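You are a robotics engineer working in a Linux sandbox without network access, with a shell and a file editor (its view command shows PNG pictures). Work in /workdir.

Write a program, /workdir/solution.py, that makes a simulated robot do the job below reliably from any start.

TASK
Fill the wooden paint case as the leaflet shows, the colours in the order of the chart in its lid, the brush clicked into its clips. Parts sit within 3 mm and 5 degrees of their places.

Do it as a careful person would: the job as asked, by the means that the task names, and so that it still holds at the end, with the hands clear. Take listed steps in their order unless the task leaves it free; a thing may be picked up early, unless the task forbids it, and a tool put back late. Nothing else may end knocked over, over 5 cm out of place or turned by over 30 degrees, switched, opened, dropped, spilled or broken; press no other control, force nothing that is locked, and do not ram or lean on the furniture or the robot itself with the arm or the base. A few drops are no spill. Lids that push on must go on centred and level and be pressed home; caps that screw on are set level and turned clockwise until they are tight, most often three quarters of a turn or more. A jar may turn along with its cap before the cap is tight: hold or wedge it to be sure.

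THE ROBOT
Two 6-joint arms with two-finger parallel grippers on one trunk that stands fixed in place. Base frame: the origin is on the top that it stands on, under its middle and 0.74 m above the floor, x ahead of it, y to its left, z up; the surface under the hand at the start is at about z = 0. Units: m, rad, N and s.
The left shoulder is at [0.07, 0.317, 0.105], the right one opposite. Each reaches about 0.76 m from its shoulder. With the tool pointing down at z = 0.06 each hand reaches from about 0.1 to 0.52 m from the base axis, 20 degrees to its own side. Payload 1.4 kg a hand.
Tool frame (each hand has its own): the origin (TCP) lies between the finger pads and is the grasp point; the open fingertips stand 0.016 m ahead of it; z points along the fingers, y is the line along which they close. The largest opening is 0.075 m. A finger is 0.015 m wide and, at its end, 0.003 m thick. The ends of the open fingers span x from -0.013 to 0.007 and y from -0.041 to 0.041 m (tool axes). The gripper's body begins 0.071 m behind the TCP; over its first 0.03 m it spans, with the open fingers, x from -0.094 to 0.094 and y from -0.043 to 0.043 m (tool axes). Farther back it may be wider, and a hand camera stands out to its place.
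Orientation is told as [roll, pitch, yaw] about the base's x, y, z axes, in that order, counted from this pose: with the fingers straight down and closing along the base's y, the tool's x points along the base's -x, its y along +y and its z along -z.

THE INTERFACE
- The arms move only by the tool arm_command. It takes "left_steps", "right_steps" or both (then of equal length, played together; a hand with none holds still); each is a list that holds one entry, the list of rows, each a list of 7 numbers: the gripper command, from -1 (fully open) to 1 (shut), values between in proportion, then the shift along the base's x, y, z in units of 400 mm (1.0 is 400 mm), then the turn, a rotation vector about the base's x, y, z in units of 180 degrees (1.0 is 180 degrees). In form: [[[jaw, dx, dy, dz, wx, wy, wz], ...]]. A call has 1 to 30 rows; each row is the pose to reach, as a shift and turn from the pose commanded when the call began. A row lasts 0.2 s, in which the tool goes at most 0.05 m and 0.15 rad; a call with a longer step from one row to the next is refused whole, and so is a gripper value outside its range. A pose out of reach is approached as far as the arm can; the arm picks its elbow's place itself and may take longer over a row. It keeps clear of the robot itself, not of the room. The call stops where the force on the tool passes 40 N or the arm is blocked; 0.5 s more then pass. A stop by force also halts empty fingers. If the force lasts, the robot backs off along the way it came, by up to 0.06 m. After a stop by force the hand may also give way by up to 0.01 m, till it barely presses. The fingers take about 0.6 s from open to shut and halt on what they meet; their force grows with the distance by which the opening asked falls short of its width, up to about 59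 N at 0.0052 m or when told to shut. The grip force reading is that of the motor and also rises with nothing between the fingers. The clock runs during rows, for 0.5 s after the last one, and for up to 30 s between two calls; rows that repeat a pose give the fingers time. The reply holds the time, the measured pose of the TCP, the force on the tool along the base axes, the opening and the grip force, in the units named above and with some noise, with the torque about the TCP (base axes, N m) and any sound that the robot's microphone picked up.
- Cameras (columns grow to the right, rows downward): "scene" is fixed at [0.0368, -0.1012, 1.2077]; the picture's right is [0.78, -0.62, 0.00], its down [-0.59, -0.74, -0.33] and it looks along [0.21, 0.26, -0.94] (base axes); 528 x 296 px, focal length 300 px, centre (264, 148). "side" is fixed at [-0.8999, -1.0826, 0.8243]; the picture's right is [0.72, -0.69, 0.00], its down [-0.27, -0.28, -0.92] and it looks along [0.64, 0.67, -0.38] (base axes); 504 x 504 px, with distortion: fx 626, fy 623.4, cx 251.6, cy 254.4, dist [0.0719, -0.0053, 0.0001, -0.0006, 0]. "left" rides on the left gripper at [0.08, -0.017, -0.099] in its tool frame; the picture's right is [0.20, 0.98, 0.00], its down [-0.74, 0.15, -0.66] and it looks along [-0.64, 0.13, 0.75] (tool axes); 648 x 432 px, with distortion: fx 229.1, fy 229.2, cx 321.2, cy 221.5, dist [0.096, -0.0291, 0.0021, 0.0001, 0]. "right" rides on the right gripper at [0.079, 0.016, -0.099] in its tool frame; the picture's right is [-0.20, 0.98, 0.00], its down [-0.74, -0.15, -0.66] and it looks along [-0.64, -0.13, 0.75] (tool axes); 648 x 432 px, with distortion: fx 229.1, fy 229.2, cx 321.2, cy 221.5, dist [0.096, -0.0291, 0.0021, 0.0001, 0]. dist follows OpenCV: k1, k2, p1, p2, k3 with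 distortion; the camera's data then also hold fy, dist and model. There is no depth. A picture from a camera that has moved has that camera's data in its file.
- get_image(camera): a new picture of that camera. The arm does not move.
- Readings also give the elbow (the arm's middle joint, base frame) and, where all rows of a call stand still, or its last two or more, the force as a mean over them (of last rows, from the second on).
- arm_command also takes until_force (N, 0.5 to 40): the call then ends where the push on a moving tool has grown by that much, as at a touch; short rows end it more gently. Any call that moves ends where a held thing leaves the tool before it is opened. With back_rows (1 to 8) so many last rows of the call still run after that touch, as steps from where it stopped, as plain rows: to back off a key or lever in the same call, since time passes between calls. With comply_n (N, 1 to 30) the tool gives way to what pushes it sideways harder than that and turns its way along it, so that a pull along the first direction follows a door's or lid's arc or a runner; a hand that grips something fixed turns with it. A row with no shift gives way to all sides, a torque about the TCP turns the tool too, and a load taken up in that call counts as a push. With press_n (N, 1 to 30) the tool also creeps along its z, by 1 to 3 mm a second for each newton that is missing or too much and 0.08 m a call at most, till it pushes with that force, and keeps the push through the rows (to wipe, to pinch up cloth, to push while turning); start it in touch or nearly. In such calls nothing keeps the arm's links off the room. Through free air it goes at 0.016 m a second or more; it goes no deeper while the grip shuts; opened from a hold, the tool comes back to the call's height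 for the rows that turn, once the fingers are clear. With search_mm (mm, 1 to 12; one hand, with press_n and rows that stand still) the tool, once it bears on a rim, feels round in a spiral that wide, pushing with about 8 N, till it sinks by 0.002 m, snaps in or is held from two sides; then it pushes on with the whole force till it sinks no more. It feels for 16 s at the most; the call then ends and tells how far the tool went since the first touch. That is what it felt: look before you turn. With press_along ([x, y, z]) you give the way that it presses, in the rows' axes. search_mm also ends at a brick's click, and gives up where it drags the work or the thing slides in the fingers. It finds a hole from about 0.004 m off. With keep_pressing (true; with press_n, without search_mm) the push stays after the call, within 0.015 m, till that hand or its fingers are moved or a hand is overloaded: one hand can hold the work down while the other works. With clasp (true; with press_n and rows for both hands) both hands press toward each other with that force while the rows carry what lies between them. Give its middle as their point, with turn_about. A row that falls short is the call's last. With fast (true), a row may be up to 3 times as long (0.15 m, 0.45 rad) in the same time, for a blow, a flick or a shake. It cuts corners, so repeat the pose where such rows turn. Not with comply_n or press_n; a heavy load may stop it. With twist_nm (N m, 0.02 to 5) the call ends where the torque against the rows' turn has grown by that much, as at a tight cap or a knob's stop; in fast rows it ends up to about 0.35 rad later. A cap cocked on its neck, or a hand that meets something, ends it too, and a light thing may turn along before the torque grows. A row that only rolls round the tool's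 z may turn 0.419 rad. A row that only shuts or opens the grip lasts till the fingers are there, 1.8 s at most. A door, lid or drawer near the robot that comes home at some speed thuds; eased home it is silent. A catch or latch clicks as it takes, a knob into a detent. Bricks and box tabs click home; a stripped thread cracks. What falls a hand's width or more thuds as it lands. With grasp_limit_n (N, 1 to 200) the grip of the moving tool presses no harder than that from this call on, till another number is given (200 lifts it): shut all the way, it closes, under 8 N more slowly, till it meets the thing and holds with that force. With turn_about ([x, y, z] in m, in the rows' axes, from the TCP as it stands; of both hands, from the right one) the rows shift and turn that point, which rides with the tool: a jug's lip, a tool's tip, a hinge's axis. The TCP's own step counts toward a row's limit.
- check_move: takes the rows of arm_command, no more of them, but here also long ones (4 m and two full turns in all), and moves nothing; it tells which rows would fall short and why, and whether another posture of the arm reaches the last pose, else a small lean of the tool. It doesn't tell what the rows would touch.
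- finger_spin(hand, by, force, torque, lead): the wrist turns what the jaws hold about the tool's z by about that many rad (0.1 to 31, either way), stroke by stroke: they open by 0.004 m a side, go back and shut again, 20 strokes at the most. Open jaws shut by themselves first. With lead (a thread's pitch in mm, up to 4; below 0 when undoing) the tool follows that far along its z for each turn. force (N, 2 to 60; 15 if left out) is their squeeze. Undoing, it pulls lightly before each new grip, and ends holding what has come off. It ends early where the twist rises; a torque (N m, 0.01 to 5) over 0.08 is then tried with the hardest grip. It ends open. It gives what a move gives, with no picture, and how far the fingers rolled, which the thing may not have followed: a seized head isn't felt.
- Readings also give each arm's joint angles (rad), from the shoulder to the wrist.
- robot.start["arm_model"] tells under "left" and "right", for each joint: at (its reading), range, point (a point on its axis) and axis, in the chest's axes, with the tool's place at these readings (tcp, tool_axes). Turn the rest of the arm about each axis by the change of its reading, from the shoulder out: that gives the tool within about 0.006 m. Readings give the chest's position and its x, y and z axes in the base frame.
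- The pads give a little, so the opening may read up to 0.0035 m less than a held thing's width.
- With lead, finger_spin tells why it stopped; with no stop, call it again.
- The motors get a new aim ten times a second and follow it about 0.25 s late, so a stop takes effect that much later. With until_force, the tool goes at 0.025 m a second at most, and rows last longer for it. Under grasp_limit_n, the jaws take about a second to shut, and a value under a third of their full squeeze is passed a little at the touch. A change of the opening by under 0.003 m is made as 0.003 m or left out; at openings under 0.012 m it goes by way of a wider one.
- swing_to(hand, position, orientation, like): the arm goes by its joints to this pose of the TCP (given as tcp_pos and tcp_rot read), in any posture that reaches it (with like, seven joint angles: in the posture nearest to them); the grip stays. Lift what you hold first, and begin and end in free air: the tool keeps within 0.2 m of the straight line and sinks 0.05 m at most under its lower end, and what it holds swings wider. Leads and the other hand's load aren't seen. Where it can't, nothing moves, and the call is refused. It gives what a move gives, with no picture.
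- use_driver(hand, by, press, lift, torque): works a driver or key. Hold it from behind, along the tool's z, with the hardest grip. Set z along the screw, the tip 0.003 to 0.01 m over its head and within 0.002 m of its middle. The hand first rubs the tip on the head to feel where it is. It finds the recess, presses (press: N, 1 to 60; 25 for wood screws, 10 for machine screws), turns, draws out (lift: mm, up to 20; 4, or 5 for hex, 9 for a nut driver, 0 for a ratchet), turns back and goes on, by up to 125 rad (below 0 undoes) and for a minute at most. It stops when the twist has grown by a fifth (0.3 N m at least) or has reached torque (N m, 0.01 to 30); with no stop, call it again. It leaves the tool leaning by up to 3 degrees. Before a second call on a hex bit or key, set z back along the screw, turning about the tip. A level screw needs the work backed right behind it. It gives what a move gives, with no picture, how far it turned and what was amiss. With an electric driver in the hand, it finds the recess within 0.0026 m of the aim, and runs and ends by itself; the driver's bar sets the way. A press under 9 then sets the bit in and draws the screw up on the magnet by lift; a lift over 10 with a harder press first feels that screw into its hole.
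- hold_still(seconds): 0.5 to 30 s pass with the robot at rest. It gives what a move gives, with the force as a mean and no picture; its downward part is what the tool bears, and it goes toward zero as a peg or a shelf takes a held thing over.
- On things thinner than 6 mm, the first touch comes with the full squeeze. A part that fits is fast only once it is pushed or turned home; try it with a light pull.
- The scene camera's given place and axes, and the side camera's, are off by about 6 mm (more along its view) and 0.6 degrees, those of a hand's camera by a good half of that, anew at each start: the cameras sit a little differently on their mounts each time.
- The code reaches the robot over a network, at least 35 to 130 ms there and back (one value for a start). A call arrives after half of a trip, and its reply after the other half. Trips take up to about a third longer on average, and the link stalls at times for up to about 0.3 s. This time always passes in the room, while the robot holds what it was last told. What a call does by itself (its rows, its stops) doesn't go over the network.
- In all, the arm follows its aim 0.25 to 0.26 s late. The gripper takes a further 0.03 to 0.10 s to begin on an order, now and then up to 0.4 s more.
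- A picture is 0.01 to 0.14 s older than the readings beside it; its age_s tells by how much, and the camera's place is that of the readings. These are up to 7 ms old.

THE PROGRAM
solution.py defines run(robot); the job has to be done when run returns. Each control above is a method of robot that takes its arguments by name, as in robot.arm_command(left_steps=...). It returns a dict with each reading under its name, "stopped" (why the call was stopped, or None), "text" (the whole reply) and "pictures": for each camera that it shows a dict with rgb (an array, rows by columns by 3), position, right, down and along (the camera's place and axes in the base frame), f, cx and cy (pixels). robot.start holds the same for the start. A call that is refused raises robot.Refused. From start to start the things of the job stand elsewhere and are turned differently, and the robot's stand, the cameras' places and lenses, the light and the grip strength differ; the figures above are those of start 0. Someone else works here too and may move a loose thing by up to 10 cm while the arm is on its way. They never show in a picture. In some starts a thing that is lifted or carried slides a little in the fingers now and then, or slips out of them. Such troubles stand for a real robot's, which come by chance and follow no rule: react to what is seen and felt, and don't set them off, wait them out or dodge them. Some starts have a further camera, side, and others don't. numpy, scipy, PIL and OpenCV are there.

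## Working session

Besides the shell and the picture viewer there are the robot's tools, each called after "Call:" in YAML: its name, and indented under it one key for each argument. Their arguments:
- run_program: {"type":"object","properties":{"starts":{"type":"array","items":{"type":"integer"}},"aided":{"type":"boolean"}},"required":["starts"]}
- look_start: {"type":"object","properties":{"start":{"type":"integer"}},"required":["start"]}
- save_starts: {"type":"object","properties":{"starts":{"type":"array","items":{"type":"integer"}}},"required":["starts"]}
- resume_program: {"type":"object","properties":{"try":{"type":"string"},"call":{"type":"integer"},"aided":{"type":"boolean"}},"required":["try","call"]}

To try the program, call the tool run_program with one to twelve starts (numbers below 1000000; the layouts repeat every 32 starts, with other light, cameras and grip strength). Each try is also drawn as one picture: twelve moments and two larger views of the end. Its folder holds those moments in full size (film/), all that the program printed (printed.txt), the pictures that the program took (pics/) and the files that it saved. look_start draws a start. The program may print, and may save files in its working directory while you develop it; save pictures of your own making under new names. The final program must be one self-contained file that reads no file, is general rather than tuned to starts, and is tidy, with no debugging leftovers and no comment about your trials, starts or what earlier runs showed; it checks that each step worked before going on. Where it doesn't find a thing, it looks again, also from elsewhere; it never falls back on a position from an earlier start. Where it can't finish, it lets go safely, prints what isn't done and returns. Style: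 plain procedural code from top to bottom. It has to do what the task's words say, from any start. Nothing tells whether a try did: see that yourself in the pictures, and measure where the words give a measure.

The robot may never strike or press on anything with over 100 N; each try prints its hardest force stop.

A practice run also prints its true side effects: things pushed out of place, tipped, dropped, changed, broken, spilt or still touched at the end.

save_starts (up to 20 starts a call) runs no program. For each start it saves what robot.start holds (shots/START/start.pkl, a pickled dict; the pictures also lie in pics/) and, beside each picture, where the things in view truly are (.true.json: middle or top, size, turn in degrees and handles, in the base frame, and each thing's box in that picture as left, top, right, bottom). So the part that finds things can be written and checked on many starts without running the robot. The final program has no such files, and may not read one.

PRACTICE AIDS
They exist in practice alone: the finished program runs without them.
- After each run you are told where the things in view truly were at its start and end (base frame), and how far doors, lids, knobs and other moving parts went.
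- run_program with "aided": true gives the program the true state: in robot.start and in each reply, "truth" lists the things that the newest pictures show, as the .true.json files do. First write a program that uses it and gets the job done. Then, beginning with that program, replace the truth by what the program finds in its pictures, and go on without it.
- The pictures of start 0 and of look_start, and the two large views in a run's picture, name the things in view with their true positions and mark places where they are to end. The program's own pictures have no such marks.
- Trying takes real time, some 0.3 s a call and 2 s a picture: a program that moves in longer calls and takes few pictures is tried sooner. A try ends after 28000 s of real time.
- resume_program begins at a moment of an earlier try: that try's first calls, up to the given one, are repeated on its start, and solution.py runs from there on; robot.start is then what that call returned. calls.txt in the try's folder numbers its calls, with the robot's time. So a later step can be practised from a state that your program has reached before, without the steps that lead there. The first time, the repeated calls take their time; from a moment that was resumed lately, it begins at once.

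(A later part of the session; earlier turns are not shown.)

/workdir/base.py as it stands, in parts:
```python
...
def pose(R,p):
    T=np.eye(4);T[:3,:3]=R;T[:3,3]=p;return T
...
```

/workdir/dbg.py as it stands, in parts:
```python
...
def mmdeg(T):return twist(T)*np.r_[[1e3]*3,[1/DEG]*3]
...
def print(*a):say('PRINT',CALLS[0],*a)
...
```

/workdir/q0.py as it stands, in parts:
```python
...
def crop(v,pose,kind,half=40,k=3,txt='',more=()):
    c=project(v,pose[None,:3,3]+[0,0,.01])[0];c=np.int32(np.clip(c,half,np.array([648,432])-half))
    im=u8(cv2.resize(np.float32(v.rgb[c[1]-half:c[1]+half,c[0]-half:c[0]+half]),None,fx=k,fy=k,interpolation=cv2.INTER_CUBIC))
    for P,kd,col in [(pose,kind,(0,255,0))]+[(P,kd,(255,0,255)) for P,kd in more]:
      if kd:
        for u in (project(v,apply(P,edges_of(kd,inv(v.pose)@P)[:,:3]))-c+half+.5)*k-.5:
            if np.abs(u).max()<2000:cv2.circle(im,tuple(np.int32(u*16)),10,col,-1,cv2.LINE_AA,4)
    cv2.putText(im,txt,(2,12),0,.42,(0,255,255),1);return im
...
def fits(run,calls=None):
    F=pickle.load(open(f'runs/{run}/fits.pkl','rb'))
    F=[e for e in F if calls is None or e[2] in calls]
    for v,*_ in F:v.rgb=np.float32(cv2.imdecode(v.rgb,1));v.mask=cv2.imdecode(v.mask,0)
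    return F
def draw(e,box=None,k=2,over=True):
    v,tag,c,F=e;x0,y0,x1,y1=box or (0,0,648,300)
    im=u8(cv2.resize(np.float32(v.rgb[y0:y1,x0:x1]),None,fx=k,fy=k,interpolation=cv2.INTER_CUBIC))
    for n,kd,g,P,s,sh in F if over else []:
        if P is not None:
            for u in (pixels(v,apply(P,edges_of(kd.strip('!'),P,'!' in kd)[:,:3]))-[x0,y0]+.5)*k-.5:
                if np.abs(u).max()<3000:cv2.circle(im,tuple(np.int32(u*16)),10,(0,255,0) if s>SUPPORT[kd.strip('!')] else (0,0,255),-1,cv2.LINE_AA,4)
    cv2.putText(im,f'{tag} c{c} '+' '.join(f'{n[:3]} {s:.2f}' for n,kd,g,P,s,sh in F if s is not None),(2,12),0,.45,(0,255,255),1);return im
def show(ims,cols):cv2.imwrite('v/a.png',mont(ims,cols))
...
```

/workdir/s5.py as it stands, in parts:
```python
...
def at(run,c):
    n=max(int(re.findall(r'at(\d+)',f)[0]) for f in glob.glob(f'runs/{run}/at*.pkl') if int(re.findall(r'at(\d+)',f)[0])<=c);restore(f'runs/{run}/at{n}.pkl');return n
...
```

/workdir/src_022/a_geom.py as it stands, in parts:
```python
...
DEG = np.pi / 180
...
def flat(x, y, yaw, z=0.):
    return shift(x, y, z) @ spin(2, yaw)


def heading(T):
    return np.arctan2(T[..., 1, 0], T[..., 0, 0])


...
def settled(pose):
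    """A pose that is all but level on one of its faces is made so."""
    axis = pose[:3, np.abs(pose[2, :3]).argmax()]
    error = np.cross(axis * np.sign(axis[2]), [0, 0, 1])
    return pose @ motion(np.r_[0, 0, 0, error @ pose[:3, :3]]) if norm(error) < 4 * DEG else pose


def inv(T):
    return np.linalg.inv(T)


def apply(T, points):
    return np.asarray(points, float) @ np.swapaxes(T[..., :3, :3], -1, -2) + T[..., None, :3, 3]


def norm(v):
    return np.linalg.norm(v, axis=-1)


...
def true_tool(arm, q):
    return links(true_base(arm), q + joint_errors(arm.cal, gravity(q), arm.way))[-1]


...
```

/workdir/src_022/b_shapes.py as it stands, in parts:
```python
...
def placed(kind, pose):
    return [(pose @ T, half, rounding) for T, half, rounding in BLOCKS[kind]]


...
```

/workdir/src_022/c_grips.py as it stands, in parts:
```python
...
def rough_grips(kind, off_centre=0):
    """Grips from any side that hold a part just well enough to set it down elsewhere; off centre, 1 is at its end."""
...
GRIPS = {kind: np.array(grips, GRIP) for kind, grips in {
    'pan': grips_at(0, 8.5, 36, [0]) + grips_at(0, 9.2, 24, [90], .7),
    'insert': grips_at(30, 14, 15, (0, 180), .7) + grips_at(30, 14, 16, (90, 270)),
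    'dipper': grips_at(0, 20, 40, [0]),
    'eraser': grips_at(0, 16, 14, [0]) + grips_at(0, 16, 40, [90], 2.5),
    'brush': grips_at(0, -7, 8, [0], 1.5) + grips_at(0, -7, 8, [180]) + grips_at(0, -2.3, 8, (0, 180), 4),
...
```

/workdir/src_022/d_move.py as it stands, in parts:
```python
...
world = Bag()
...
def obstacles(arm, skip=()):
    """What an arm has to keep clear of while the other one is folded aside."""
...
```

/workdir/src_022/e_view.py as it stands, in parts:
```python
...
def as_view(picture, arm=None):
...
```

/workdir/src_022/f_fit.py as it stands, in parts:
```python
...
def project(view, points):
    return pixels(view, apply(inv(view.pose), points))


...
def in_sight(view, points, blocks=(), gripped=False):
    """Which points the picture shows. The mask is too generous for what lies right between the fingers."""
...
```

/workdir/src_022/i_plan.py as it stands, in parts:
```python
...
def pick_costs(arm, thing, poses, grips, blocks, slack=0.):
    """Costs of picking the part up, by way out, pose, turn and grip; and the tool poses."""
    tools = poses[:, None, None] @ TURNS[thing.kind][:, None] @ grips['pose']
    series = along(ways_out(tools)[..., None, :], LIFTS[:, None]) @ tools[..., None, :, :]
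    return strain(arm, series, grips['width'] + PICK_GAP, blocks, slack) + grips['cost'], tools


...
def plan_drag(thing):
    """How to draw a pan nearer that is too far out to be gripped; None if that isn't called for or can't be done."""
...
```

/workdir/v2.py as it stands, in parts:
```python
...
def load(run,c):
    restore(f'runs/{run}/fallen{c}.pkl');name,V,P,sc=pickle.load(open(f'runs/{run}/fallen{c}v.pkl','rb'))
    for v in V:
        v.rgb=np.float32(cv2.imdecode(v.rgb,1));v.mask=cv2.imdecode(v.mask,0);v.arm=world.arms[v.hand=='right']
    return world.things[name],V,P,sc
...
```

View /workdir/runs/022_start88/film.png

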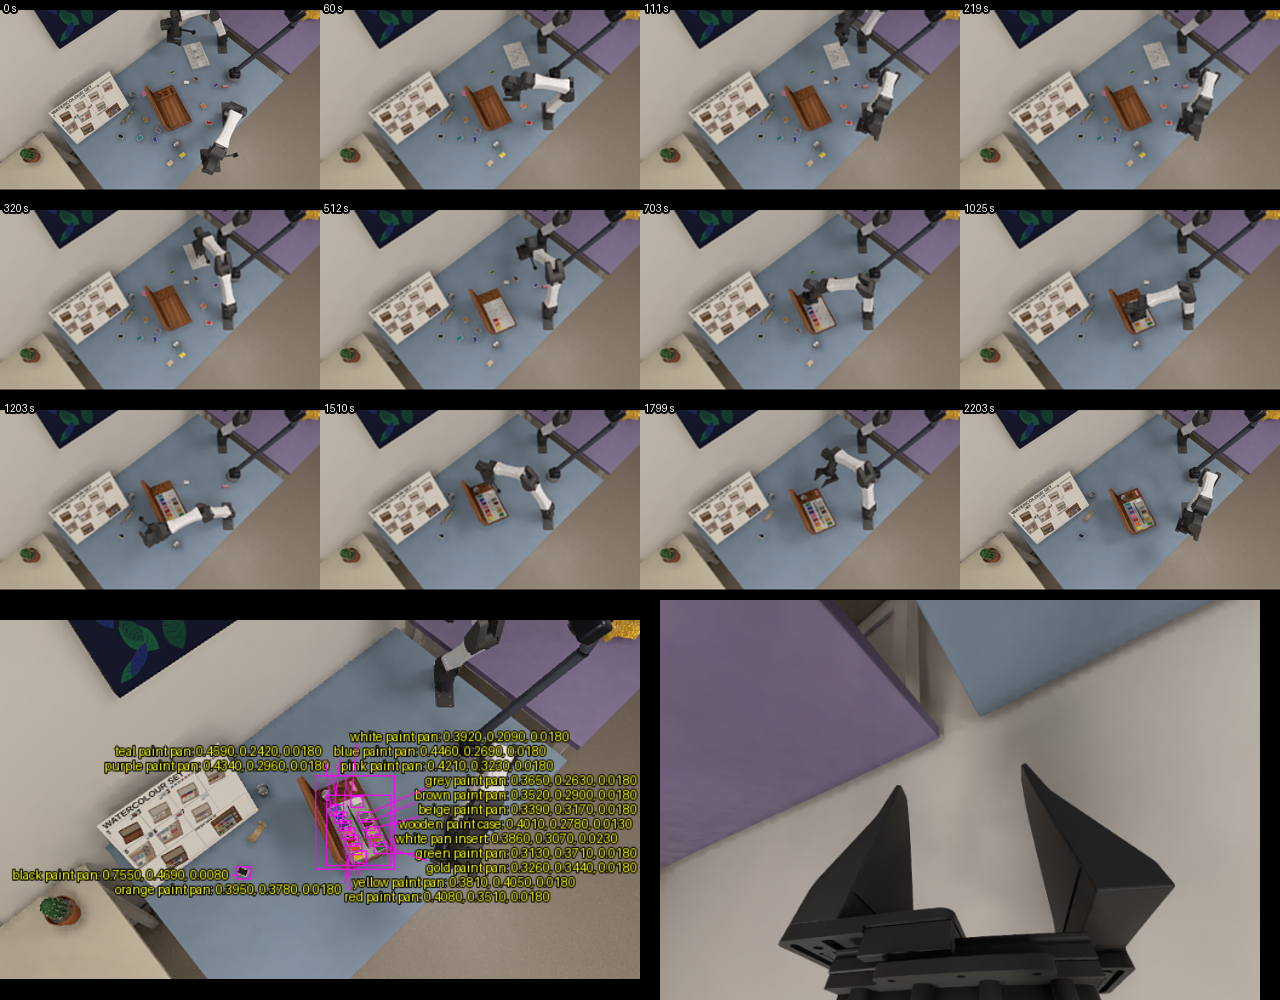

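```bash
cd /workdir && cat src/c_grips.py && cat > y2.py <<'EOF'
from s5 import *
run='022_start88';JL=pickle.load(open(f'runs/{run}/joints.pkl','rb'))
at(run,524);t=world.things['black'];print('black',(t.pose[:3,3]*1e3),[(n,(world.things[n].pose[:3,3]*1e3)) for n in('second dipper','brush','leaflet','rest') if world.things[n].pose is not None])
p=plan_drag(t);print(mmdeg(p.hold),p.pull*1e3)
for j in JL:
    if 524<j[0]<536:
        arm=world.arms[j[1]=='right'];T=true_tool(arm,j[3]);A=true_tool(arm,j[2])
        print(j[0],'tips in pan',apply(inv(t.pose)@T,[[0,0,.016]])[0]*1e3,'aim',apply(inv(t.pose)@A,[[0,0,.016]])[0]*1e3,'F',j[4],'q',j[3]/DEG)
F=fits(run,range(525,536));print([e[2] for e in F])
show([draw(e,None,1) for e in F],2)
EOF
python3 y2.py
```

```text
# ---------------------------------------------------------------- ways to hold the parts

TIP = np.array([[7, 0, 16], [-5, 0, 16], [-17, 0, 0]]) * MM
LEANS = np.array([0, 8, -8, 16, -16, 24, -24, 32, -32, 40, -40, 48, -48]) * DEG
GRIP = np.dtype([('pose', float, (4, 4)), ('width', float), ('cost', float)])


def lean_cost(lean):
    """Leaning makes a grip less sure, most of all toward the camera, which then sees the work edge-on."""
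    return (lean / (30 * DEG)) ** 2 * np.where(lean < 0, 1.3, 1)


def grips_at(x, lowest, width, yaws, cost=0.):
    """Grips round the point x on a part's axis, leaning about the closing line (mm)."""
    grips = []
    for yaw, lean in grid(np.array(yaws) * DEG, LEANS):
        T = spin(2, yaw) @ spin(1, lean) @ DOWN
        pad = apply(T, [[0, 0, 12 * MM]])[0]
        pose = shift(x * MM - pad[0], -pad[1], lowest * MM - apply(T, TIP)[:, 2].min()) @ T
        grips.append((pose, width * MM, cost + lean_cost(lean)))
    return grips


def rough_grips(kind, off_centre=0):
    """Grips from any side that hold a part just well enough to set it down elsewhere; off centre, 1 is at its end."""
    _, half, rounding = BLOCKS[kind][0]
    yaw, lean, roll = grid(np.arange(0, 1 if rounding else 180, 15), np.arange(-48, 61, 12), np.arange(-24, 25, 6)).T * DEG
    T = spin(2, yaw) @ spin(0, roll) @ spin(1, lean) @ DOWN
    s, c = np.abs(np.sin(yaw)) + 1e-9, np.abs(np.cos(yaw)) + 1e-9
    width = 2 * np.min([half[0] * s + half[1] * c, (half[0] + .012 * c) / s, (half[1] + .012 * s) / c], 0)
    width = width * np.cos(roll) + .008 * np.abs(np.sin(roll))
    rise = (width + .008) / 2 * np.abs(np.sin(roll))
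    height = np.maximum(.001 + rise, 2 * half[2] - .012 - rise)
    offset = off_centre * (half[0] * c + half[1] * s - .7 * rounding)
    pad = apply(T, [[0, 0, .012]])[:, 0] + offset[:, None] * np.c_[np.cos(yaw), np.sin(yaw), 0 * yaw]
    grips = np.zeros(len(T), GRIP)
    grips['pose'] = shift(-pad[:, 0], -pad[:, 1], height - apply(T, TIP)[..., 2].min(1)) @ T
    grips['width'], grips['cost'] = width, (lean / .5) ** 2 + (roll / .15) ** 2 + 6 * s * c
    return grips[(height + rise < 2 * half[2] - .004) & (abs(off_centre) * s * c < .25)]


def dragging_grips(kind):
    """The hand, far out and turned on its side, with its shut fingertips just over a part's top."""
    yaw, lean, roll = grid(np.arange(0, 180, 10), [52, 58, 64], [-100, -80, 80, 100]).T * DEG
    T = spin(2, yaw) @ spin(1, lean) @ spin(2, roll) @ DOWN
    grips = np.zeros(len(T), GRIP)
    grips['pose'] = along([0, 0, 2 * BLOCKS[kind][0][1][2] + .004] - apply(T, [[0, 0, .016]])[:, 0], 1) @ T
    grips['cost'] = 12
    return grips


GRIPS = {kind: np.array(grips, GRIP) for kind, grips in {
    'pan': grips_at(0, 8.5, 36, [0]) + grips_at(0, 9.2, 24, [90], .7),
    'insert': grips_at(30, 14, 15, (0, 180), .7) + grips_at(30, 14, 16, (90, 270)),
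    'dipper': grips_at(0, 20, 40, [0]),
    'eraser': grips_at(0, 16, 14, [0]) + grips_at(0, 16, 40, [90], 2.5),
    'brush': grips_at(0, -7, 8, [0], 1.5) + grips_at(0, -7, 8, [180]) + grips_at(0, -2.3, 8, (0, 180), 4),
}.items()}
# The turns that leave a part looking the same, and how hard it is held (N).
HALF_TURNS = spin(2, np.array([0, np.pi]))
TURNS = {'pan': HALF_TURNS, 'insert': HALF_TURNS, 'eraser': HALF_TURNS,
         'dipper': spin(2, np.arange(0, 360, 15) * DEG), 'brush': spin(0, LEANS[:11])}
SQUEEZE = {'pan': 35, 'insert': 35, 'dipper': 30, 'eraser': 20, 'brush': 40}

SMALL = ('pan', 'dipper', 'eraser')


def grounded(kind, turned):
    """A small part in these orientations, with its middle over the origin and its lowest point on the table."""
    points = apply(turned, surface_points(kind))
    middle = points.mean(-2)
    return shift(-middle[..., 0], -middle[..., 1], -points[..., 2].min(-1)) @ turned


def tipped(kind, in_hand):
    """The orientations that a held part takes as the tool leans, and what is left to do if it is let go in them.

    It topples onto the face that its middle is over. From a side it takes one more turn, from upside down two.
    """
    turned = spin(1, LEANS) @ DOWN @ in_hand[..., None, :, :]
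    up = turned[..., 2, :3] / BLOCKS[kind][0][1]
    if kind == 'dipper':
        up = np.stack([norm(up[..., :2]), 0 * up[..., 0], up[..., 2]], -1)
    turns = np.where(np.abs(up).argmax(-1) < 2, 1, 2 * (up[..., 2] < 0) * (kind != 'eraser'))
    _, second, first = np.moveaxis(np.sort(np.abs(up)), -1, 0)
    return turned, 15 * turns + 14 * (second / first) ** 2 + lean_cost(LEANS) + 6 * (LEANS > .6)


def fallen_grips(thing):
    """Grips round the middle of a part that has fallen over, across whichever of its faces stand upright."""
    middle, half, _ = BLOCKS[thing.kind][0]
    middle = (thing.pose @ middle)[:3, 3]
    heights = apply(thing.pose, surface_points(thing.kind))[:, 2]
    lines = zip(thing.pose[:3, :3].T, 2 * half)
    if thing.kind == 'dipper':
        across = np.cross(thing.pose[:3, 2], [0, 0, 1]) + [1e-6, 0, 0]
        lines = [(across / norm(across), 2 * half[0])]
    grips = []
    for line, width in lines:
        for y, lean in [(sign * line, lean) for sign in (1, -1) for lean in LEANS if abs(line[2]) < .6]:
            T = spin(2, np.arctan2(-y[0], y[1])) @ spin(0, np.arcsin(y[2])) @ spin(1, lean) @ DOWN
            T = shift(*middle - apply(T, [[0, 0, 12 * MM]])[0]) @ T
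            tip = apply(T, TIP)[:, 2].min()
            cost = .6 * (lean_cost(lean) + tipped(thing.kind, inv(T) @ thing.pose)[1].min())
            for height in np.arange(max(tip, heights.min() + 3 * MM), heights.max() - 7 * MM, 4 * MM):
                grips.append((inv(thing.pose) @ shift(0, 0, height - tip) @ T, width, cost + 300 * (height - tip)))
    return np.array(grips, GRIP)
black [773.7 458.6   0. ] [('brush', array([737.3, 312.4,  17. ])), ('leaflet', array([778.3, 170.1,   0. ])), ('rest', array([737.3, 312.4,   0. ]))]
[ -4.9  13.5  27.  -12.3 140.1 -84.9] [-68.3 -15.2   0. ]
526 tips in pan [-11.7  28.1  40.6] aim [-10.8  29.6  35.3] F [-0.6 -0.7  0.4] q [ 20.8  60.1  61.5  -2.8  14.6 -68.9]
528 tips in pan [-0.4  1.3 20.4] aim [-0.5  0.6 16.6] F [-1.4 -0.6  0.6] q [ 20.6  73.1  40.1   6.3  16.1 -68. ]
529 tips in pan [-1.6 -1.  20.4] aim [-2.5 -1.1 16.3] F [-1.2 -1.5  0. ] q [ 20.6  73.9  38.9   6.4  16.6 -68. ]
531 tips in pan [-38.1  63.6   3.8] aim [-40.6  72.5 -13.1] F [ 2.1 -0.5  1.6] q [ 21.4  54.6  79.2 -11.9  17.  -67.6]
532 tips in pan [-38.1  63.5   4.1] aim [-36.9  65.1   1.2] F [-0.7  0.5  0.5] q [ 21.5  54.6  79.  -11.6  17.2 -67.4]
533 tips in pan [-41.5  65.9  35.6] aim [-41.6  66.2  38.9] F [ 0.6 -0.3  0.4] q [ 21.3  50.3  79.5  -8.   17.  -67.8]
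535 tips in pan [-22.4 160.4 196.4] aim [-22.5 160.  199. ] F [-0.5 -0.4 -1.2] q [15.4 23.9 79.  24.6  1.5 81.3]
[527]
```

```bash
cd /workdir && cat src/h_survey.py; grep -nE "second dipper" runs/021_start56/log.txt | head -8 | cut -c1-140; sed -n '1,4p' runs/022_start120/log.txt | cut -c1-200; grep -n "LOST" runs/022_start120/log.txt | grep -v black | head
```

```text
# ---------------------------------------------------------------- looking over the table

CELLS = grid(np.arange(.02, .8, .035), np.arange(-.84, .85, .035), [.01])


def look(arm):
    return as_view(world.robot.get_image(camera=arm.name)['pictures'][arm.name], arm)


def by_ferrule(view, pose):
    """The brush's outline says little about its place lengthwise; the step from green to gold does."""
    x, eye = np.arange(-5, 88.), (inv(pose) @ view.pose)[:3, 3]
    points = apply(pose @ spin(0, np.arctan2(-eye[1], eye[2])), grid(x, [-1.5, 0, 1.5], [3.3]) * MM)
    red, green, _ = np.log(sample(view.rgb, project(view, points)) + 8).T
    warm = np.where(in_sight(view, points), np.clip(red - green, -.2, .2), np.nan).reshape(-1, 3).mean(1)
    step = np.nan_to_num(np.convolve(warm, np.repeat([.1, -.1], 10), 'valid'))
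    offset = x[step.argmax() + 10] - 41.1
    return pose @ shift(offset * MM * (step.max() > .25 and abs(offset) > 2.5), 0, 0)


def measure(view, thing, pose, spread):
    """Fit a thing that is thought to be at this pose; None if too little of it is in sight."""
    if thing.kind == 'brush':
        pose = by_ferrule(view, pose)
    edges = edges_of(thing.kind, inv(view.pose) @ pose, thing.fallen, thing.name == 'white')
    for pan in [pan for pan in contents() if pan.kind == 'pan' and thing.kind == 'insert']:
        home = SEATS[pan.name].home
        own = edges_of('pan', inv(view.pose) @ pose @ home, white=pan.name == 'white')
        covered = (np.abs(edges[:, :2] - home[:2, 3]) < [.014, .02]).all(1)
        edges = np.vstack([edges[~covered], moved_edges(home, own[own[:, 2] > 14 * MM][::3])])
    blocks = standing(skip=[thing.name]) + placed(thing.kind, pose)
    seen = in_sight(view, apply(pose, edges[:, :3]), blocks, thing.held and thing.kind in SMALL)
    if seen.sum() < 16:
        return None
    fit = fit_edges(view, inv(view.pose) @ pose, edges[seen], spread)
    fit.view, fit.share, fit.place = view, seen.mean(), view.pose @ fit.pose
    return fit


def missing():
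    return [thing for thing in world.things.values() if thing.pose is None and thing.kind in SUPPORT and not thing.fallen]


def find_thing(thing, views):
    """Search for a thing by its colours, and make sure of it by its edges."""
    height = .017 * (thing.kind == 'brush')
    pose, score = search(thing, views, height)
    if score < {'dipper': .85, 'eraser': .82, 'brush': .7}.get(thing.kind, .75):
        return None
    if thing.kind == 'leaflet':
        return pose
    nearest = sorted(views, key=lambda view: norm((view.pose - pose)[:3, 3]))[:7]
    fits = [measure(view, thing, pose, spread_of(4, 1.5, .5, 4)) for view in nearest]
    fits = [fit for fit in fits if fit and fit.share > .3 and fit.support > SUPPORT[thing.kind]]
    return level(max(fits, key=lambda fit: fit.share * fit.support).place, height) if fits else None


def find_lost_brush(thing, views):
    """Off its rest the brush may lie at any height and slant, which takes views from several sides."""
    pose, score = search(thing, views, .012, loose=True) if len(views) > 2 else (None, 0)
    if score < .82:
        return None
    return level(pose, .004) if pose[2, 3] < .011 else level(pose, pose[2, 3]) @ spin(1, -np.arcsin(pose[2, 0]))


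def find_pans(views):
    """Give the colours that are missing to the pans that stand where nothing is known to be."""
    pans = [pan for view in views for pan in view.pans if abs((view.pose @ pan.seen)[2, 3]) < .009]
    pans.sort(key=lambda pan: norm(pan.seen[:3, 3]) / pan.support)
    groups = []
    for pan in pans:
        pose = level(pan.view.pose @ pan.seen)
        near = [group for group in groups if norm((group.pose - pose)[:2, 3]) < .022]
        if near:
            near[0].misfits.append(pan.misfit)
        elif vacant(pose[None], None)[0]:
            groups.append(Bag(pose=pose, misfits=[pan.misfit]))
    wanted = [k for k, name in enumerate(CHART) if world.things[name].pose is None and not world.things[name].fallen]
    if groups and wanted:
        misfit = np.array([np.median(group.misfits, 0) for group in groups])
        cost = (misfit - .8 * misfit.min(1, keepdims=True) + [[1 / len(group.misfits)] for group in groups])[:, wanted]
        for i, j in zip(*linear_sum_assignment(np.minimum(cost, 4))):
            if cost[i, j] < 4:
                world.things[list(CHART)[wanted[j]]].pose = groups[i].pose


def identify(views):
    for view in views:
        if not hasattr(view, 'pans'):
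            view.pans = loose_pans(view)
    for thing in missing():
        find = find_lost_brush if thing.kind == 'brush' and thing.last is not None else find_thing
        pose = None if thing.kind == 'pan' else find(thing, views)
        if pose is not None:
            thing.pose = pose if thing.last is None else thing.last
            set_pose(thing, pose)
            if thing.kind == 'brush' and thing.last is None:
                world.things['rest'].pose = level(pose)
    find_pans(views)


def unseen(views):
    """How badly these views show each cell of the table."""
    return (1 - .7 * sight_quality(np.reshape([view.pose for view in views], (-1, 4, 4)), CELLS, tall_blocks())).prod(0)


def look_further(arms, views, weights):
    """Take one more picture, of the wanted part of the table that these views show worst."""
    weights = weights * unseen(views)
    outlooks = [outlook for arm in arms for outlook in best_outlooks(arm, CELLS, weights)]
    for _, arm, q in sorted(outlooks, key=lambda outlook: -outlook[0]):
        try:
            travel(arm, q, None if arm.held else FULL_OPEN)
        except Trouble:
            continue
        views.append(look(arm))
        return


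def within_reach(arms):
    """Weights for the table's cells: things lie mostly in front of the arms."""
    distance = np.min([norm(CELLS - arm.base[:3, 3]) for arm in arms], 0)
    on_table = (CELLS[:, :2] @ WALL_NORMALS < world.table_reach).all(1)
    return on_table * np.clip((.74 - distance) / .2, 0, 1) * np.clip((.82 - np.abs(CELLS[:, 1])) / .3, 0, 1)


def calibrate_on_colours():
    """First calibration: the fingers show how each camera sits, and pans of one colour are the same pan."""
    for view in world.views:
        fit = fit_edges(view, inv(true_mount(view.arm)), finger_edges(view.width), spread_of(3, 3, .25, .25))
        if fit.support > .6:
            world.sightings.append(Bag(**vars(fit), view=view, body=None))
    world.leniency = 3e4
    calibrate(3)
    for view in world.views:
        view.mask = open_area(view)
        view.pans = loose_pans(view)
    for k, name in enumerate(CHART):
        pans = [pan for view in world.views for pan in view.pans if pan.misfit.argmin() == k]
        if len(pans) > 1:
            poses = np.array([pan.view.pose @ pan.seen for pan in pans])
            apart = norm(poses[:, None, :2, 3] - poses[:, :2, 3])
            middle = np.minimum(apart, .08).sum(1).argmin()
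            body = Bag(pose=level(poses[middle]), error=np.zeros(6))
            for pan, pose, distance in zip(pans, poses, apart[middle]):
                if distance < .08:
                    seen = pan.seen @ spin(2, np.pi * (np.cos(heading(pose) - heading(body.pose)) < 0))
                    fit = fit_edges(pan.view, seen, edges_of('pan', seen, white=name == 'white'), spread_of(1, 6, 3, 3))
                    world.sightings.append(Bag(**vars(fit), view=pan.view, body=body))
    world.leniency = 3e4
    calibrate(12)


def contents():
    return [thing for thing in world.things.values() if thing.done]


def set_pose(thing, pose):
    """The case and what sits in it move as one."""
    group = [world.things['case']] + contents()
    change = pose @ inv(thing.pose)
    for other in group if any(thing is member for member in group) else [thing]:
        other.pose = change @ other.pose


def lose(thing):
    thing.last = thing.last if thing.pose is None else thing.pose
    thing.pose, thing.body, thing.done, thing.unseen = None, None, False, 1


def add_sightings(view, spread):
    """Note where this view shows the things that stand on the table; returns those that should be in it but are not."""
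    gone = []
    for thing in world.things.values():
        if thing.kind in SUPPORT and thing.pose is not None and not thing.done and not thing.held:
            far = norm((view.pose - thing.pose)[:3, 3])
            if thing.body is None and thing.kind in ('case', 'insert', 'pan') and abs(thing.pose[2, 3]) < .004:
                thing.body = Bag(pose=level(thing.pose), error=np.zeros(6))
            fit = far < .55 and measure(view, thing, thing.body.pose if thing.body else thing.pose, spread)
            if fit and thing.body and fit.support > .6 and fit.share > .3:
                world.sightings.append(Bag(**vars(fit), body=thing.body))
            elif fit and fit.support < .7 * SUPPORT[thing.kind] and fit.share > .7 and far < .26:
                gone.append(thing)
    return gone


def recalibrate(rounds):
    calibrate(rounds)
    for thing in world.things.values():
        if thing.body:
            set_pose(thing, thing.body.pose)


def calibrate_on_things():
    """Second calibration, on every thing that has been found in every picture that shows it."""
    world.sightings, world.leniency = [s for s in world.sightings if not s.body], 300
    for thing in world.things.values():
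        thing.body = None
    for view in world.views:
        add_sightings(view, spread_of(2, 2, .7, 2))
    recalibrate(6)


def learn_from(view):
    """Refine the calibration on a picture taken at work, and notice things that have been moved."""
    for thing in world.things.values():
        if thing.body and norm((thing.pose - thing.body.pose)[:2, 3]) > .005:
            thing.body = None
    for old in world.views:
        old.rgb = old.mask = old.labels = None
    world.views.append(view)
    gone = add_sightings(view, spread_of(3, 3, .7, 2))
    if len(world.views) > 60:
        old = world.views.pop(30)
        world.sightings = [s for s in world.sightings if s.view is not old]
    world.leniency = 100
    recalibrate(3)
    view.pose = true_tool(view.arm, view.q) @ true_mount(view.arm)
    for thing in gone:
        lose(thing)
    if gone:
        identify([view])


def survey():
    """Calibrate the arms and find all things."""
    for arm in world.arms:
        views = []
        for _ in range(9):
            look_further([arm], views, within_reach([arm]) * (CELLS[:, 1] * arm.side > -.2))
            world.views += views[-1:]
    calibrate_on_colours()
    for view in world.views:
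        extend_table(view)
    leaflet = world.things['leaflet']
    for attempt in range(10):
        for name in CHART:
            world.things[name].pose = None
        identify(world.views)
        if leaflet.pose is None:
            leaflet.pose = find_thing(leaflet, world.views)
        world.surveyed = world.things['case'].pose is not None and (leaflet.pose is not None or attempt > 3)
        calibrate_on_things()
        if world.surveyed and not missing():
            break
        look_further(world.arms, world.views, within_reach(world.arms))


def around(pose, radius=.1):
    return np.exp(-(norm(CELLS - pose[:3, 3]) / radius) ** 2)
3:  views 28 missing ['rest', 'second dipper', 'brush'] clock 276.9 calls 79 cpu 51 MB 183
367:second dipper call 726 ('left', 17.6, 'w', 40, 'lean', -43, '', 'via spot') 3.3s
374:second dipper call 737 ('left', 18.2, 'w', 40, 'lean', -43, '', 'via spot') 2.8s
376:   c740 loc second dipper (0.89, 1.0) [-0.1 -1.4 0.1 -0.0 -0.1 0.0] 
377:   c743 loc second dipper (0.64, 1.0) [0.8 -0.9 -0.0 0.1 -0.1 0.0] 
382:   c761 loc second dipper (0.23, 1.0) FAILED 
383:   LOST second dipper (0.23, 1.0)
384:   c761 DOWN second dipper False 
PLAN {}
  err median 0.5 bad []
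  views 28 missing ['second dipper'] clock 260.9 calls 77 cpu 51 MB 186
insert call 77 ('left', 1.4, 'w', 15, 'lean', -16, '', '') 0.3s
492:   LOST second dipper (0.22, 1.0)
494:   LOST second dipper (0.22, 1.0)
```

```bash
cd /workdir && cat > y3.py <<'EOF'
from s5 import *
for run,c in(('021_start56',726),('022_start88',80),('022_start88',615),('022_start88',730),('022_start120',682)):
    at(run,c);W=world.things;print(run,c,[(n,(W[n].pose[:3,3]*1e3).round().tolist()) for n in('case','first dipper','second dipper','rest','leaflet') if W[n].pose is not None],heading(W['leaflet'].pose)/DEG,world.case_shift*1e3)
    t=W['second dipper']
    if t.pose is None:continue
    for nm,g in(('clean',GRIPS['dipper']),('rough',rough_grips('dipper')),('rough.5',rough_grips('dipper',-.5)),('rough.85',rough_grips('dipper',-.85))):
        out=[]
        for skip in([],['leaflet'],['case'],['rest','brush']):
            a=world.arms[0];out.append(pick_costs(a,t,settled(t.pose)[None],g,obstacles(a,[t.name]+skip))[0].min())
        print('  ',nm,np.array(out))
EOF
python3 y3.py; ls runs/022_start120/pics | head -3; ls runs/022_start120/pics | wc -l
```

```text
021_start56 726 [('case', [411.0, 270.0, 1.0]), ('first dipper', [501.0, 192.0, 9.0]), ('second dipper', [720.0, 172.0, 0.0]), ('leaflet', [800.0, 214.0, 0.0])] -20.867076935293603 [-35.4  21.4   0. ]
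   clean [inf inf inf inf]
   rough [inf inf 4.9 inf]
   rough.5 [inf inf 5.3 inf]
   rough.85 [inf inf 6.3 inf]
000_left.json
000_left.png
000_right.json
792Traceback (most recent call last):
  File "/workdir/y3.py", line 3, in <module>
    at(run,c);W=world.things;print(run,c,[(n,(W[n].pose[:3,3]*1e3).round().tolist()) for n in('case','first dipper','second dipper','rest','leaflet') if W[n].pose is not None],heading(W['leaflet'].pose)/DEG,world.case_shift*1e3)
    ~~^^^^^^^
  File "/workdir/s5.py", line 4, in at
    n=max(int(re.findall(r'at(\d+)',f)[0]) for f in glob.glob(f'runs/{run}/at*.pkl') if int(re.findall(r'at(\d+)',f)[0])<=c);restore(f'runs/{run}/at{n}.pkl');return n
ValueError: max() iterable argument is empty
```

```bash
cd /workdir && sed -i "s/('022_start88',80)/('022_start88',110)/" y3.py && python3 y3.py; grep -n "second dipper" runs/021_start56/log.txt | tail -12 | cut -c1-120; grep -n "SLIDE" runs/021_start56/log.txt; cat src/b_shapes.py
```

```text
021_start56 726 [('case', [411.0, 270.0, 1.0]), ('first dipper', [501.0, 192.0, 9.0]), ('second dipper', [720.0, 172.0, 0.0]), ('leaflet', [800.0, 214.0, 0.0])] -20.867076935293603 [-35.4  21.4   0. ]
   clean [inf inf inf inf]
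   rough [inf inf 4.9 inf]
   rough.5 [inf inf 5.3 inf]
   rough.85 [inf inf 6.3 inf]
022_start88 110 [('case', [442.0, 249.0, -0.0]), ('first dipper', [413.0, 507.0, 0.0]), ('second dipper', [539.0, 436.0, 0.0]), ('leaflet', [778.0, 170.0, 0.0])] -7.711246104468085 [0. 0. 0.]
   clean [2.7 2.7 0.4 2.7]
   rough [3.  3.  0.5 3. ]
   rough.5 [2.5 2.5 0.5 2.5]
   rough.85 [2.4 2.4 0.5 2.4]
022_start88 615 [('case', [463.0, 211.0, -1.0]), ('first dipper', [551.0, 131.0, 7.0]), ('second dipper', [749.0, 442.0, 0.0]), ('rest', [737.0, 312.0, 0.0]), ('leaflet', [778.0, 170.0, 0.0])] -7.711246104468085 [ 20.5 -37.2   0. ]
   clean [inf inf inf inf]
   rough [inf inf inf inf]
   rough.5 [inf inf inf inf]
   rough.85 [inf inf inf inf]
022_start88 730 [('case', [409.0, 272.0, -0.0]), ('first dipper', [497.0, 191.0, 7.0]), ('second dipper', [749.0, 442.0, 0.0]), ('rest', [737.0, 312.0, 0.0]), ('leaflet', [778.0, 170.0, 0.0])] -7.711246104468085 [-36.   25.6   0. ]
   clean [inf inf inf inf]
   rough [inf inf inf inf]
   rough.5 [inf inf inf inf]
   rough.85 [inf inf inf inf]
022_start120 682 [('case', [441.0, 212.0, 1.0]), ('first dipper', [532.0, 135.0, 10.0]), ('rest', [736.0, 314.0, 0.0]), ('leaflet', [785.0, 275.0, 0.0])] -36.285719226188526 [ -2.6 -41.8   0. ]
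382:   c761 loc second dipper (0.23, 1.0) FAILED 
383:   LOST second dipper (0.23, 1.0)
384:   c761 DOWN second dipper False 
385:   SEEK second dipper 761
387:second dipper call 763 ('left', 0.2, 'w', 40, 'lean', 0, '', '') 1.2s
388:   c766 loc second dipper (0.86, 1.0) [0.4 2.0 1.1 0.1 -0.3 -0.0] 
389:   c768 loc second dipper (0.81, 1.0) [0.1 0.3 0.1 0.3 -0.3 -0.0] 
398:   c782 IN second dipper [1.5 -1.0 0.2] ok
400:   c786 seat second dipper True 0.89/1.00 [0.7 0.0 -0.2 0.3 0.9] 0.88/1.00 [1.1 0.1 -0.7 0.6 0.4] 
475:   c847 seat second dipper True 0.95/1.00 [0.4 -0.3 0.1 0.3 0.3] 0.95/1.00 [0.8 -0.3 -0.1 0.1 -0.1] 
555:   c869 seat second dipper True 0.97/1.00 [0.4 -0.4 -0.2 -0.0 0.6] 0.97/1.00 [0.4 -0.4 -0.4 -0.3 0.7] 
635:   c891 seat second dipper True 0.91/1.00 [0.5 -0.5 -0.1 0.1 0.5] 0.92/1.00 [1.0 -0.6 -0.6 -0.5 0.2] 
83:SLIDE 193 [-36.4 -21.0 0.0 -0.0 0.0 -0.0] []
369:SLIDE 726 [-1.6 1.4 0.0 0.0 -0.0 -0.0] []

# ---------------------------------------------------------------- shapes for keeping clear (mm)

def block(x, y, z, rounding=0, pose=np.eye(4)):
    """A box given by its three ranges, with its upright edges rounded."""
    span = np.array([x, y, z]) * MM
    return pose @ shift(*span.mean(1)), np.ptp(span, axis=1) / 2, rounding * MM


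LID = shift(0, 76 * MM, 28 * MM) @ spin(0, -15 * DEG)
SHEET = spin(1, 30 * DEG)
MAST = shift(0, 0, 75 * MM) @ spin(1, -19 * DEG)
BLOCKS = {
    'case': [block((-148, 148), (-76, -70), (0, 26)), block((-148, 148), (70, 78), (0, 28)),
             block((-148, -142), (-76, 76), (0, 26)), block((142, 148), (-76, 76), (0, 26)),
             block((78, 148), (-76, 76), (0, 20)), block((-148, 148), (-76, 76), (0, 6.5)),
             block((-148, 148), (20, 24), (0, 153), pose=LID),
             block((-148, 148), (0, 24), (0, 6), pose=LID), block((-148, 148), (0, 24), (146, 153), pose=LID),
             block((-148, -142), (0, 24), (0, 153), pose=LID), block((142, 148), (0, 24), (0, 153), pose=LID)],
    'insert': [block((-109.4, 109.4), (-69.4, 69.4), (0, 10)),
               block((-38, -22), (-7.5, 7.5), (10, 31)), block((22, 38), (-7.5, 7.5), (10, 31))],
    'pan': [block((-12, 12), (-18, 18), (0, 16))],
    'dipper': [block((-20, 20), (-20, 20), (0, 34), 20)],
    'eraser': [block((-20, 20), (-7, 7), (0, 26))],
    'brush': [block((-85, 85), (-4, 4), (-4, 4))],
    'rest': [block((-38, 38), (-15, 15), (0, 6)), block((-37, -26), (-15, 15), (0, 16)),
             block((26, 37), (-15, 15), (0, 16))],
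    'leaflet': [block((-3, 60), (-215, 215), (0, 340), pose=SHEET), block((50, 200), (-215, 215), (0, 90)),
                block((100, 200), (-215, 215), (0, 180))],
    'stand': [block((-55, 55), (-55, 55), (0, 60), 55), block((-38, 38), (-38, 38), (0, 125), 38),
              block((-35, 35), (-35, 35), (0, 520), 35, MAST), block((-220, -50), (-80, 80), (530, 750)),
              block((15, 105), (195, 405), (0, 12)), block((15, 105), (-405, -195), (0, 12)),
              block((15, 105), (255, 345), (0, 140), 45), block((15, 105), (-345, -255), (0, 140), 45)],
}

FINGER = np.array([[x, y, -h, .3 + .035 * (h + 16)]
                   for h in (-16, -12, -8, -4, 0, 6, 12, 20, 29, 38, 46, 52, 62)
                   for x in np.linspace(np.interp(h, [-16, 0, 20, 37, 46, 52], [-5, -17, -32, -47, -62, -96]),
                                        np.interp(h, [-16, 20, 55], [7.3, 8, 11]), 4)
                   for y in (0, np.interp(h, [-16, 12, 38, 50], [2.6, 7, 17.4, 21]))]) * MM
PALM = np.array([[x, y, -77, 10] for x in (-87, -67, -47, -26, -5) for y in (-36, -12, 12, 36)]
                + [[-78, y, -98, 20] for y in (-12, 12)] + [[-44, 0, -h, 34] for h in (108, 130, 152, 174, 196)]) * MM
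CAMERA_BALLS = np.array([[86, -17, -107, 18]] + [[x, -x / 5, x / 9 - 119, 10] for x in range(-6, 75, 13)]) * MM
LINK_BALLS = {1: np.array([[0, 0, z, 52] for z in (125, 170, 215, 264)]) * MM,
              2: np.array([[x, 0, 60, 46] for x in (40, 80, 120, 160, 200, 245)]) * MM,
              3: np.array([[0, 0, -74, 40], [62, 0, -74, 43], [55, 0, -25, 38]]) * MM}


def finger_points(width):
    finger = FINGER + np.multiply.outer(width, [[0, .5, 0, 0]])
    return np.concatenate([finger * [1, -1, 1, 1], finger], -2)


def surface_points(kind):
    points = []
    for pose, half, rounding in BLOCKS[kind]:
        p = grid(*[np.linspace(-h, h, 2 + int(h / .011)) for h in half])
        if rounding:
            p[:, :2] *= np.minimum(1, rounding / (norm(p[:, :2]) + 1e-9))[:, None]
        points.append(apply(pose, p))
    return np.vstack(points)


def placed(kind, pose):
    return [(pose @ T, half, rounding) for T, half, rounding in BLOCKS[kind]]


def as_balls(points):
    return np.concatenate([points, 0 * points[..., :1]], -1)


def distances(balls, blocks, horizon=.03):
    """Least distance of each set of balls (x, y, z, radius) from the blocks, up to a horizon."""
    every = balls.reshape(-1, 4)
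    x, y, z, radius = np.ascontiguousarray(every.T)
    least = np.full(len(every), horizon)
    for pose, half, rounding in blocks:
        extent = np.abs(pose[:3, :3]) @ half + horizon
        near = np.flatnonzero(np.abs(x - pose[0, 3]) - radius < extent[0])
        near = near[(np.abs(y[near] - pose[1, 3]) - radius[near] < extent[1])
                    & (z[near] - pose[2, 3] - radius[near] < extent[2])]
        d = np.abs((every[near, :3] - pose[:3, 3]) @ pose[:3, :3]) - half + [rounding, rounding, 0]
        side = np.hypot(np.maximum(d[:, 0], 0), np.maximum(d[:, 1], 0)) + np.minimum(d[:, :2].max(1), 0) - rounding
        gap = np.hypot(np.maximum(side, 0), np.maximum(d[:, 2], 0)) + np.minimum(np.maximum(side, d[:, 2]), 0)
        least[near] = np.minimum(least[near], gap - radius[near])
    return least.reshape(balls.shape[:-1]).min(-1)


def arm_balls(arm, q, width, load=None):
    """Balls that cover the links, the hand, and the fingers with the points of their load."""
    frames = links(true_base(arm), q + joint_errors(arm.cal, gravity(q), arm.way))

    def carried(frame, balls):
        centres = apply(frame, balls[..., :3])
        return np.concatenate([centres, np.broadcast_to(balls[..., 3:], centres.shape[:-1] + (1,))], -1)

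    hand = np.vstack([PALM, CAMERA_BALLS * [1, arm.side, 1, 1]])
    tips = carried(frames[-1], finger_points(width))
    if load is not None:
        tips = np.concatenate([tips, carried(frames[-1], as_balls(load))], -2)
    return np.concatenate([carried(frames[k], b) for k, b in LINK_BALLS.items()], -2), carried(frames[-1], hand), tips


BASES = [block((12, 108), (y - 118, y + 118), (0, 64)) for y in (-300, 300)]


def own_room(arm, body, hand, tips):
    """How far the hand is from where the robot refuses to move it: near its bases, its shoulder and its upper arm."""
    outer = np.concatenate([hand, tips[:, ::5]], -2)
    room = distances(outer, BASES, .06)
    outer[:, len(PALM):hand.shape[1], 3] -= .016
    shoulder = norm(outer[..., :3] - arm.base[:3, 3] - [0, 0, .114]) - .081
    upper_arm = norm(outer[:, None, :, :3] - body[:, :4, None, :3]).min(1) - .06
    return np.minimum(room, (np.minimum(shoulder, upper_arm) - outer[..., 3]).min(1)) - arm.caution


def clearance(arm, q, width, blocks, load=None, floor=0.):
    """Room that is left at each posture; negative if it collides or passes a joint limit."""
    room, width = np.full(len(q), -1.), np.broadcast_to(width, len(q))
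    valid = np.flatnonzero(((q >= LOWER) & (q <= UPPER)).all(-1))
    for k in range(0, len(valid), 500):
        part = valid[k:k + 500]
        body, hand, tips = arm_balls(arm, q[part], width[part], load)
        balls = np.concatenate([body, hand, tips], -2)
        room[part] = np.minimum.reduce([distances(balls, blocks), own_room(arm, body, hand, tips),
                                        (balls[:, 4:, 2] - balls[:, 4:, 3]).min(-1) - floor])
    return room
```

```bash
cd /workdir
cat > y4.py <<'EOF'
from s5 import *
run='022_start120';at(run,682)
F=[e for e in fits(run,range(655,850))];print(len(F))
P=flat(.720,.172,0);ims=[]
for e in F:
    v=e[0];p=apply(inv(v.pose),P[None,:3,3])[0];uv=project(v,P[None,:3,3])[0]
    if p[2]>.03 and 20<uv[0]<628 and 20<uv[1]<400:ims.append((norm(p),e))
ims.sort(key=lambda x:x[0]);print([(round(d,2),e[2]) for d,e in ims][:12])
show([crop(e[0],P,'dipper',70,2,f'c{e[2]} {d:.2f}') for d,e in ims[:8]],4)
EOF
python3 y4.py; cat src/e_view.py | sed -n '1,110p'
```

```text
5
[(0.78, 849), (0.79, 846)]

# ---------------------------------------------------------------- pictures

def camera_pose(picture):
    u, _, vt = np.linalg.svd(np.array([picture['right'], picture['down'], picture['along']], float).T)
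    T = shift(*picture['position'])
    T[:3, :3] = u @ vt
    return T


def true_mount(arm):
    return arm.mount @ motion(arm.cal[24:])


def as_view(picture, arm=None):
    view = Bag(arm=arm, rgb=np.ascontiguousarray(picture['rgb'], np.uint8), pose=camera_pose(picture), slip=np.zeros(6),
               focal=np.array([picture['f'], picture.get('fy', picture['f'])]),
               centre=np.array([picture['cx'], picture['cy']]), lens=np.array(picture.get('dist', np.zeros(5)), float))
    if arm:
        view.q = joints_for(arm.base, view.pose @ inv(arm.mount))
        view.torque, view.way, view.width = gravity(view.q), arm.way, arm.width
        view.pose = true_tool(arm, view.q) @ true_mount(arm)
    view.mask = open_area(view)
    sort_colours(view)
    return view


def hidden(eyes, points, blocks):
    """Whether a block stands between each eye and each point."""
    covered = np.zeros((len(eyes), len(points)), bool)
    for pose, half, _ in blocks:
        a, b = apply(inv(pose), eyes)[:, None], apply(inv(pose), points)
        t = (np.array([-half, half])[:, None, None] - a) / (b - a + 1e-12)
        enter, leave = t.min(0).max(-1), t.max(0).min(-1)
        covered |= (enter < leave) & (enter < 1) & (leave > 0)
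    return covered


def sight_quality(cameras, points, blocks=()):
    """How well each camera pose shows each point of the table, from 0 to 1."""
    P = apply(inv(cameras), points)
    x, y = np.abs(P[..., 0]) / np.maximum(P[..., 2], 1e-3), P[..., 1] / np.maximum(P[..., 2], 1e-3)
    inside = (P[..., 2] > .05) & (x < 1.1) & (y > -.75) & ((y < -.22) | (x > .75) & (y < .3))
    steep = (cameras[:, None, 2, 3] - points[:, 2]) / norm(P)
    quality = inside * np.clip((steep - .45) / .3, 0, 1) * np.minimum(1, (.36 / norm(P)) ** 3)
    return quality * ~hidden(cameras[:, :3, 3], points, blocks)


def tall_blocks(but=None):
    things = [world.things[name] for name in ('case', 'leaflet') if name != but]
    return [b for thing in things if thing.pose is not None for b in placed(thing.kind, thing.pose)]


def best_outlooks(arm, points, weights):
    """Free postures from which the hand camera sees most of the points, with their scores."""
    q = RANDOM.uniform([-1.8, -.6, .6, .3, -.7, -1.95], [1.8, 1.2, 2.4, 1.48, .7, 1.95], (6000, 6))
    tools = true_tool(arm, q)
    keep = (tools[:, 2, 3] > .07) & (tools[:, 2, 3] < .3) & (tools[:, 0, 3] > .08)
    q, cameras = q[keep], tools[keep] @ true_mount(arm)
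    wanted = weights > .01 * weights.max()
    points, weights = points[wanted], weights[wanted]
    order = np.argsort(-np.concatenate([sight_quality(part, points) @ weights for part in np.array_split(cameras, 8)]))[:700]
    order = order[room_for(arm)(q[order]) > .015][:200]
    scores = sight_quality(cameras[order], points, tall_blocks()) @ weights
    scores *= 1 - .05 * norm((q[order] - arm.aim) * JOINT_WEIGHTS)
    return [(scores[k], arm, q[order[k]]) for k in np.argsort(-scores)[:3]]


UNSEEN, TABLE, PALE, WOOD, PINK, GREEN, OTHER = range(7)


def tints(rgb):
    """Warmth, greenness and brightness on a log scale."""
    L = np.log(rgb + 8)
    return np.stack([L[..., 0] - L[..., 2], L[..., 1] - (L[..., 0] + L[..., 2]) / 2, L[..., 1]], -1)


def sort_colours(view):
    """Label the pixels by their colour, taken relative to the table: the bluest large area."""
    rgb = np.float32(view.rgb)
    tint = tints(cv2.blur(rgb, (2, 2)) / 2 + cv2.blur(rgb, (2, 2), anchor=(0, 0)) / 2)
    plain = tint[(view.mask > 0) & (np.abs(tint[..., 1]) < .12) & (tint[..., 2] > 4.3)]
    earlier = [v.table for v in world.views if v.arm is view.arm]
    view.table = np.median(earlier, 0) if earlier else np.array([-.3, .02, 4.95])
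    if len(plain) > 5000:
        table = np.median(plain[np.abs(plain[:, 0] - np.percentile(plain[:, 0], 12)) < .06], 0)
        if len(earlier) < 4 or abs(table[0] - view.table[0]) < .13:
            view.table = table
    warm, green, bright = np.moveaxis(tint - view.table, -1, 0)
    view.labels = np.uint8(np.select(
        [view.mask == 0, (np.abs(warm) < .12) & (np.abs(green) < .07) & (bright > -1.), green > .22 + np.maximum(warm, 0),
         (np.abs(warm - .6) < .15) & (np.abs(green + .25) < .085), warm > .48,
         (warm > .12) & (np.abs(green) < .09) & (bright > -.25)],
        [UNSEEN, TABLE, GREEN, PINK, WOOD, PALE], OTHER))


def extend_table(view):
    """The wall stands at the table's edge, so the arms keep within the table as far as it has been seen."""
    table = cv2.morphologyEx(np.uint8(view.labels == TABLE), cv2.MORPH_OPEN, np.ones((5, 5), np.uint8))
    _, parts, stats, _ = cv2.connectedComponentsWithStats(table)
    spots = np.argwhere(((stats[:, 4] > .25 * stats[1:, 4].max(initial=1))[parts] * table)[::2, ::2])[:, ::-1] * 2.
    if len(spots):
        points, steep = on_level(view, spots, 0)
        reach = points[steep > .45, :2] @ WALL_NORMALS
        world.table_reach = np.maximum(world.table_reach, reach.max(0, initial=0))
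```

View /workdir/v/a.png

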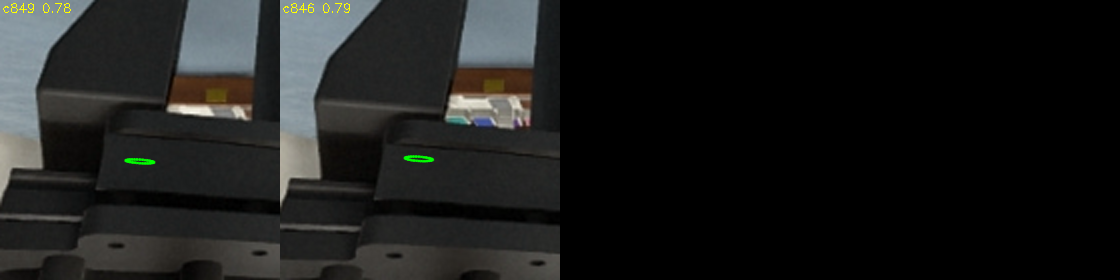

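```bash
cd /workdir && ls runs/022_start120/pics | tail -3; head -c 600 runs/022_start120/pics/000_left.json; echo; sed -n '660,664p' runs/022_start120/calls.txt | cut -c1-150; cat > y4.py <<'EOF'
from s5 import *
from PIL import Image
def pic_views(run,lo=0,hi=9999):
    out=[]
    for f in sorted(glob.glob(f'runs/{run}/pics/*_left.json')+glob.glob(f'runs/{run}/pics/*_right.json')):
        n=int(re.findall(r'pics/(\d+)',f)[0])
        if lo<=n<=hi:
            d=json.load(open(f));d=d.get('camera',d) if isinstance(d.get('camera'),dict) else d
            d['rgb']=np.array(Image.open(f[:-4]+'png').convert('RGB'));v=as_view(d,world.arms['right' in f[-11:]]);v.n=n;out.append(v)
    return out
if __name__=='__main__':
    run='022_start120';at(run,682)
    for a in world.arms:a.width=.075
    V=pic_views(run,225,275);print(len(V))
    P=flat(.720,.172,0);ims=[]
    for v in V:
        p=apply(inv(v.pose),P[None,:3,3])[0];uv=project(v,P[None,:3,3])[0]
        if p[2]>.03 and 20<uv[0]<628 and 20<uv[1]<400 and in_sight(v,P[None,:3,3]+[0,0,.03],placed('case',world.things['case'].pose))[0]:ims.append((norm(p),v))
    ims.sort(key=lambda x:x[0]);print([(round(d,2),v.n) for d,v in ims][:12])
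    show([crop(v,P,'dipper',70,2,f'{v.n} {d:.2f}') for d,v in ims[:8]],4)
EOF
python3 y4.py
```

```text
994_left.png
996_left.json
996_left.png
{"position": [0.107, 0.6082, 0.2186], "right": [-0.2063, 0.9781, 0.0296], "down": [0.7357, 0.1351, 0.6637], "along": [0.6451, 0.1587, -0.7474], "f": 229.1, "cx": 321.2, "cy": 221.5, "fy": 229.2, "dist": [0.096, -0.0291, 0.0021, 0.0001, 0], "model": "radial", "age_s": 0.038}
660 1327.4 s arm_command
661 1329.3 s arm_command
662 1329.4 s get_image
663 1337.3 s arm_command
664 1343.8 s arm_command
11
[]Traceback (most recent call last):
  File "/workdir/y4.py", line 20, in <module>
    show([crop(v,P,'dipper',70,2,f'{v.n} {d:.2f}') for d,v in ims[:8]],4)
    ~~~~^^^^^^^^^^^^^^^^^^^^^^^^^^^^^^^^^^^^^^^^^^^^^^^^^^^^^^^^^^^^^^^^^
  File "/workdir/q0.py", line 41, in show
    def show(ims,cols):cv2.imwrite('v/a.png',mont(ims,cols))
                                             ~~~~^^^^^^^^^^
  File "/workdir/mont.py", line 3, in mont
    h=max(i.shape[0] for i in ims); w=max(i.shape[1] for i in ims)
ValueError: max() iterable argument is empty
```

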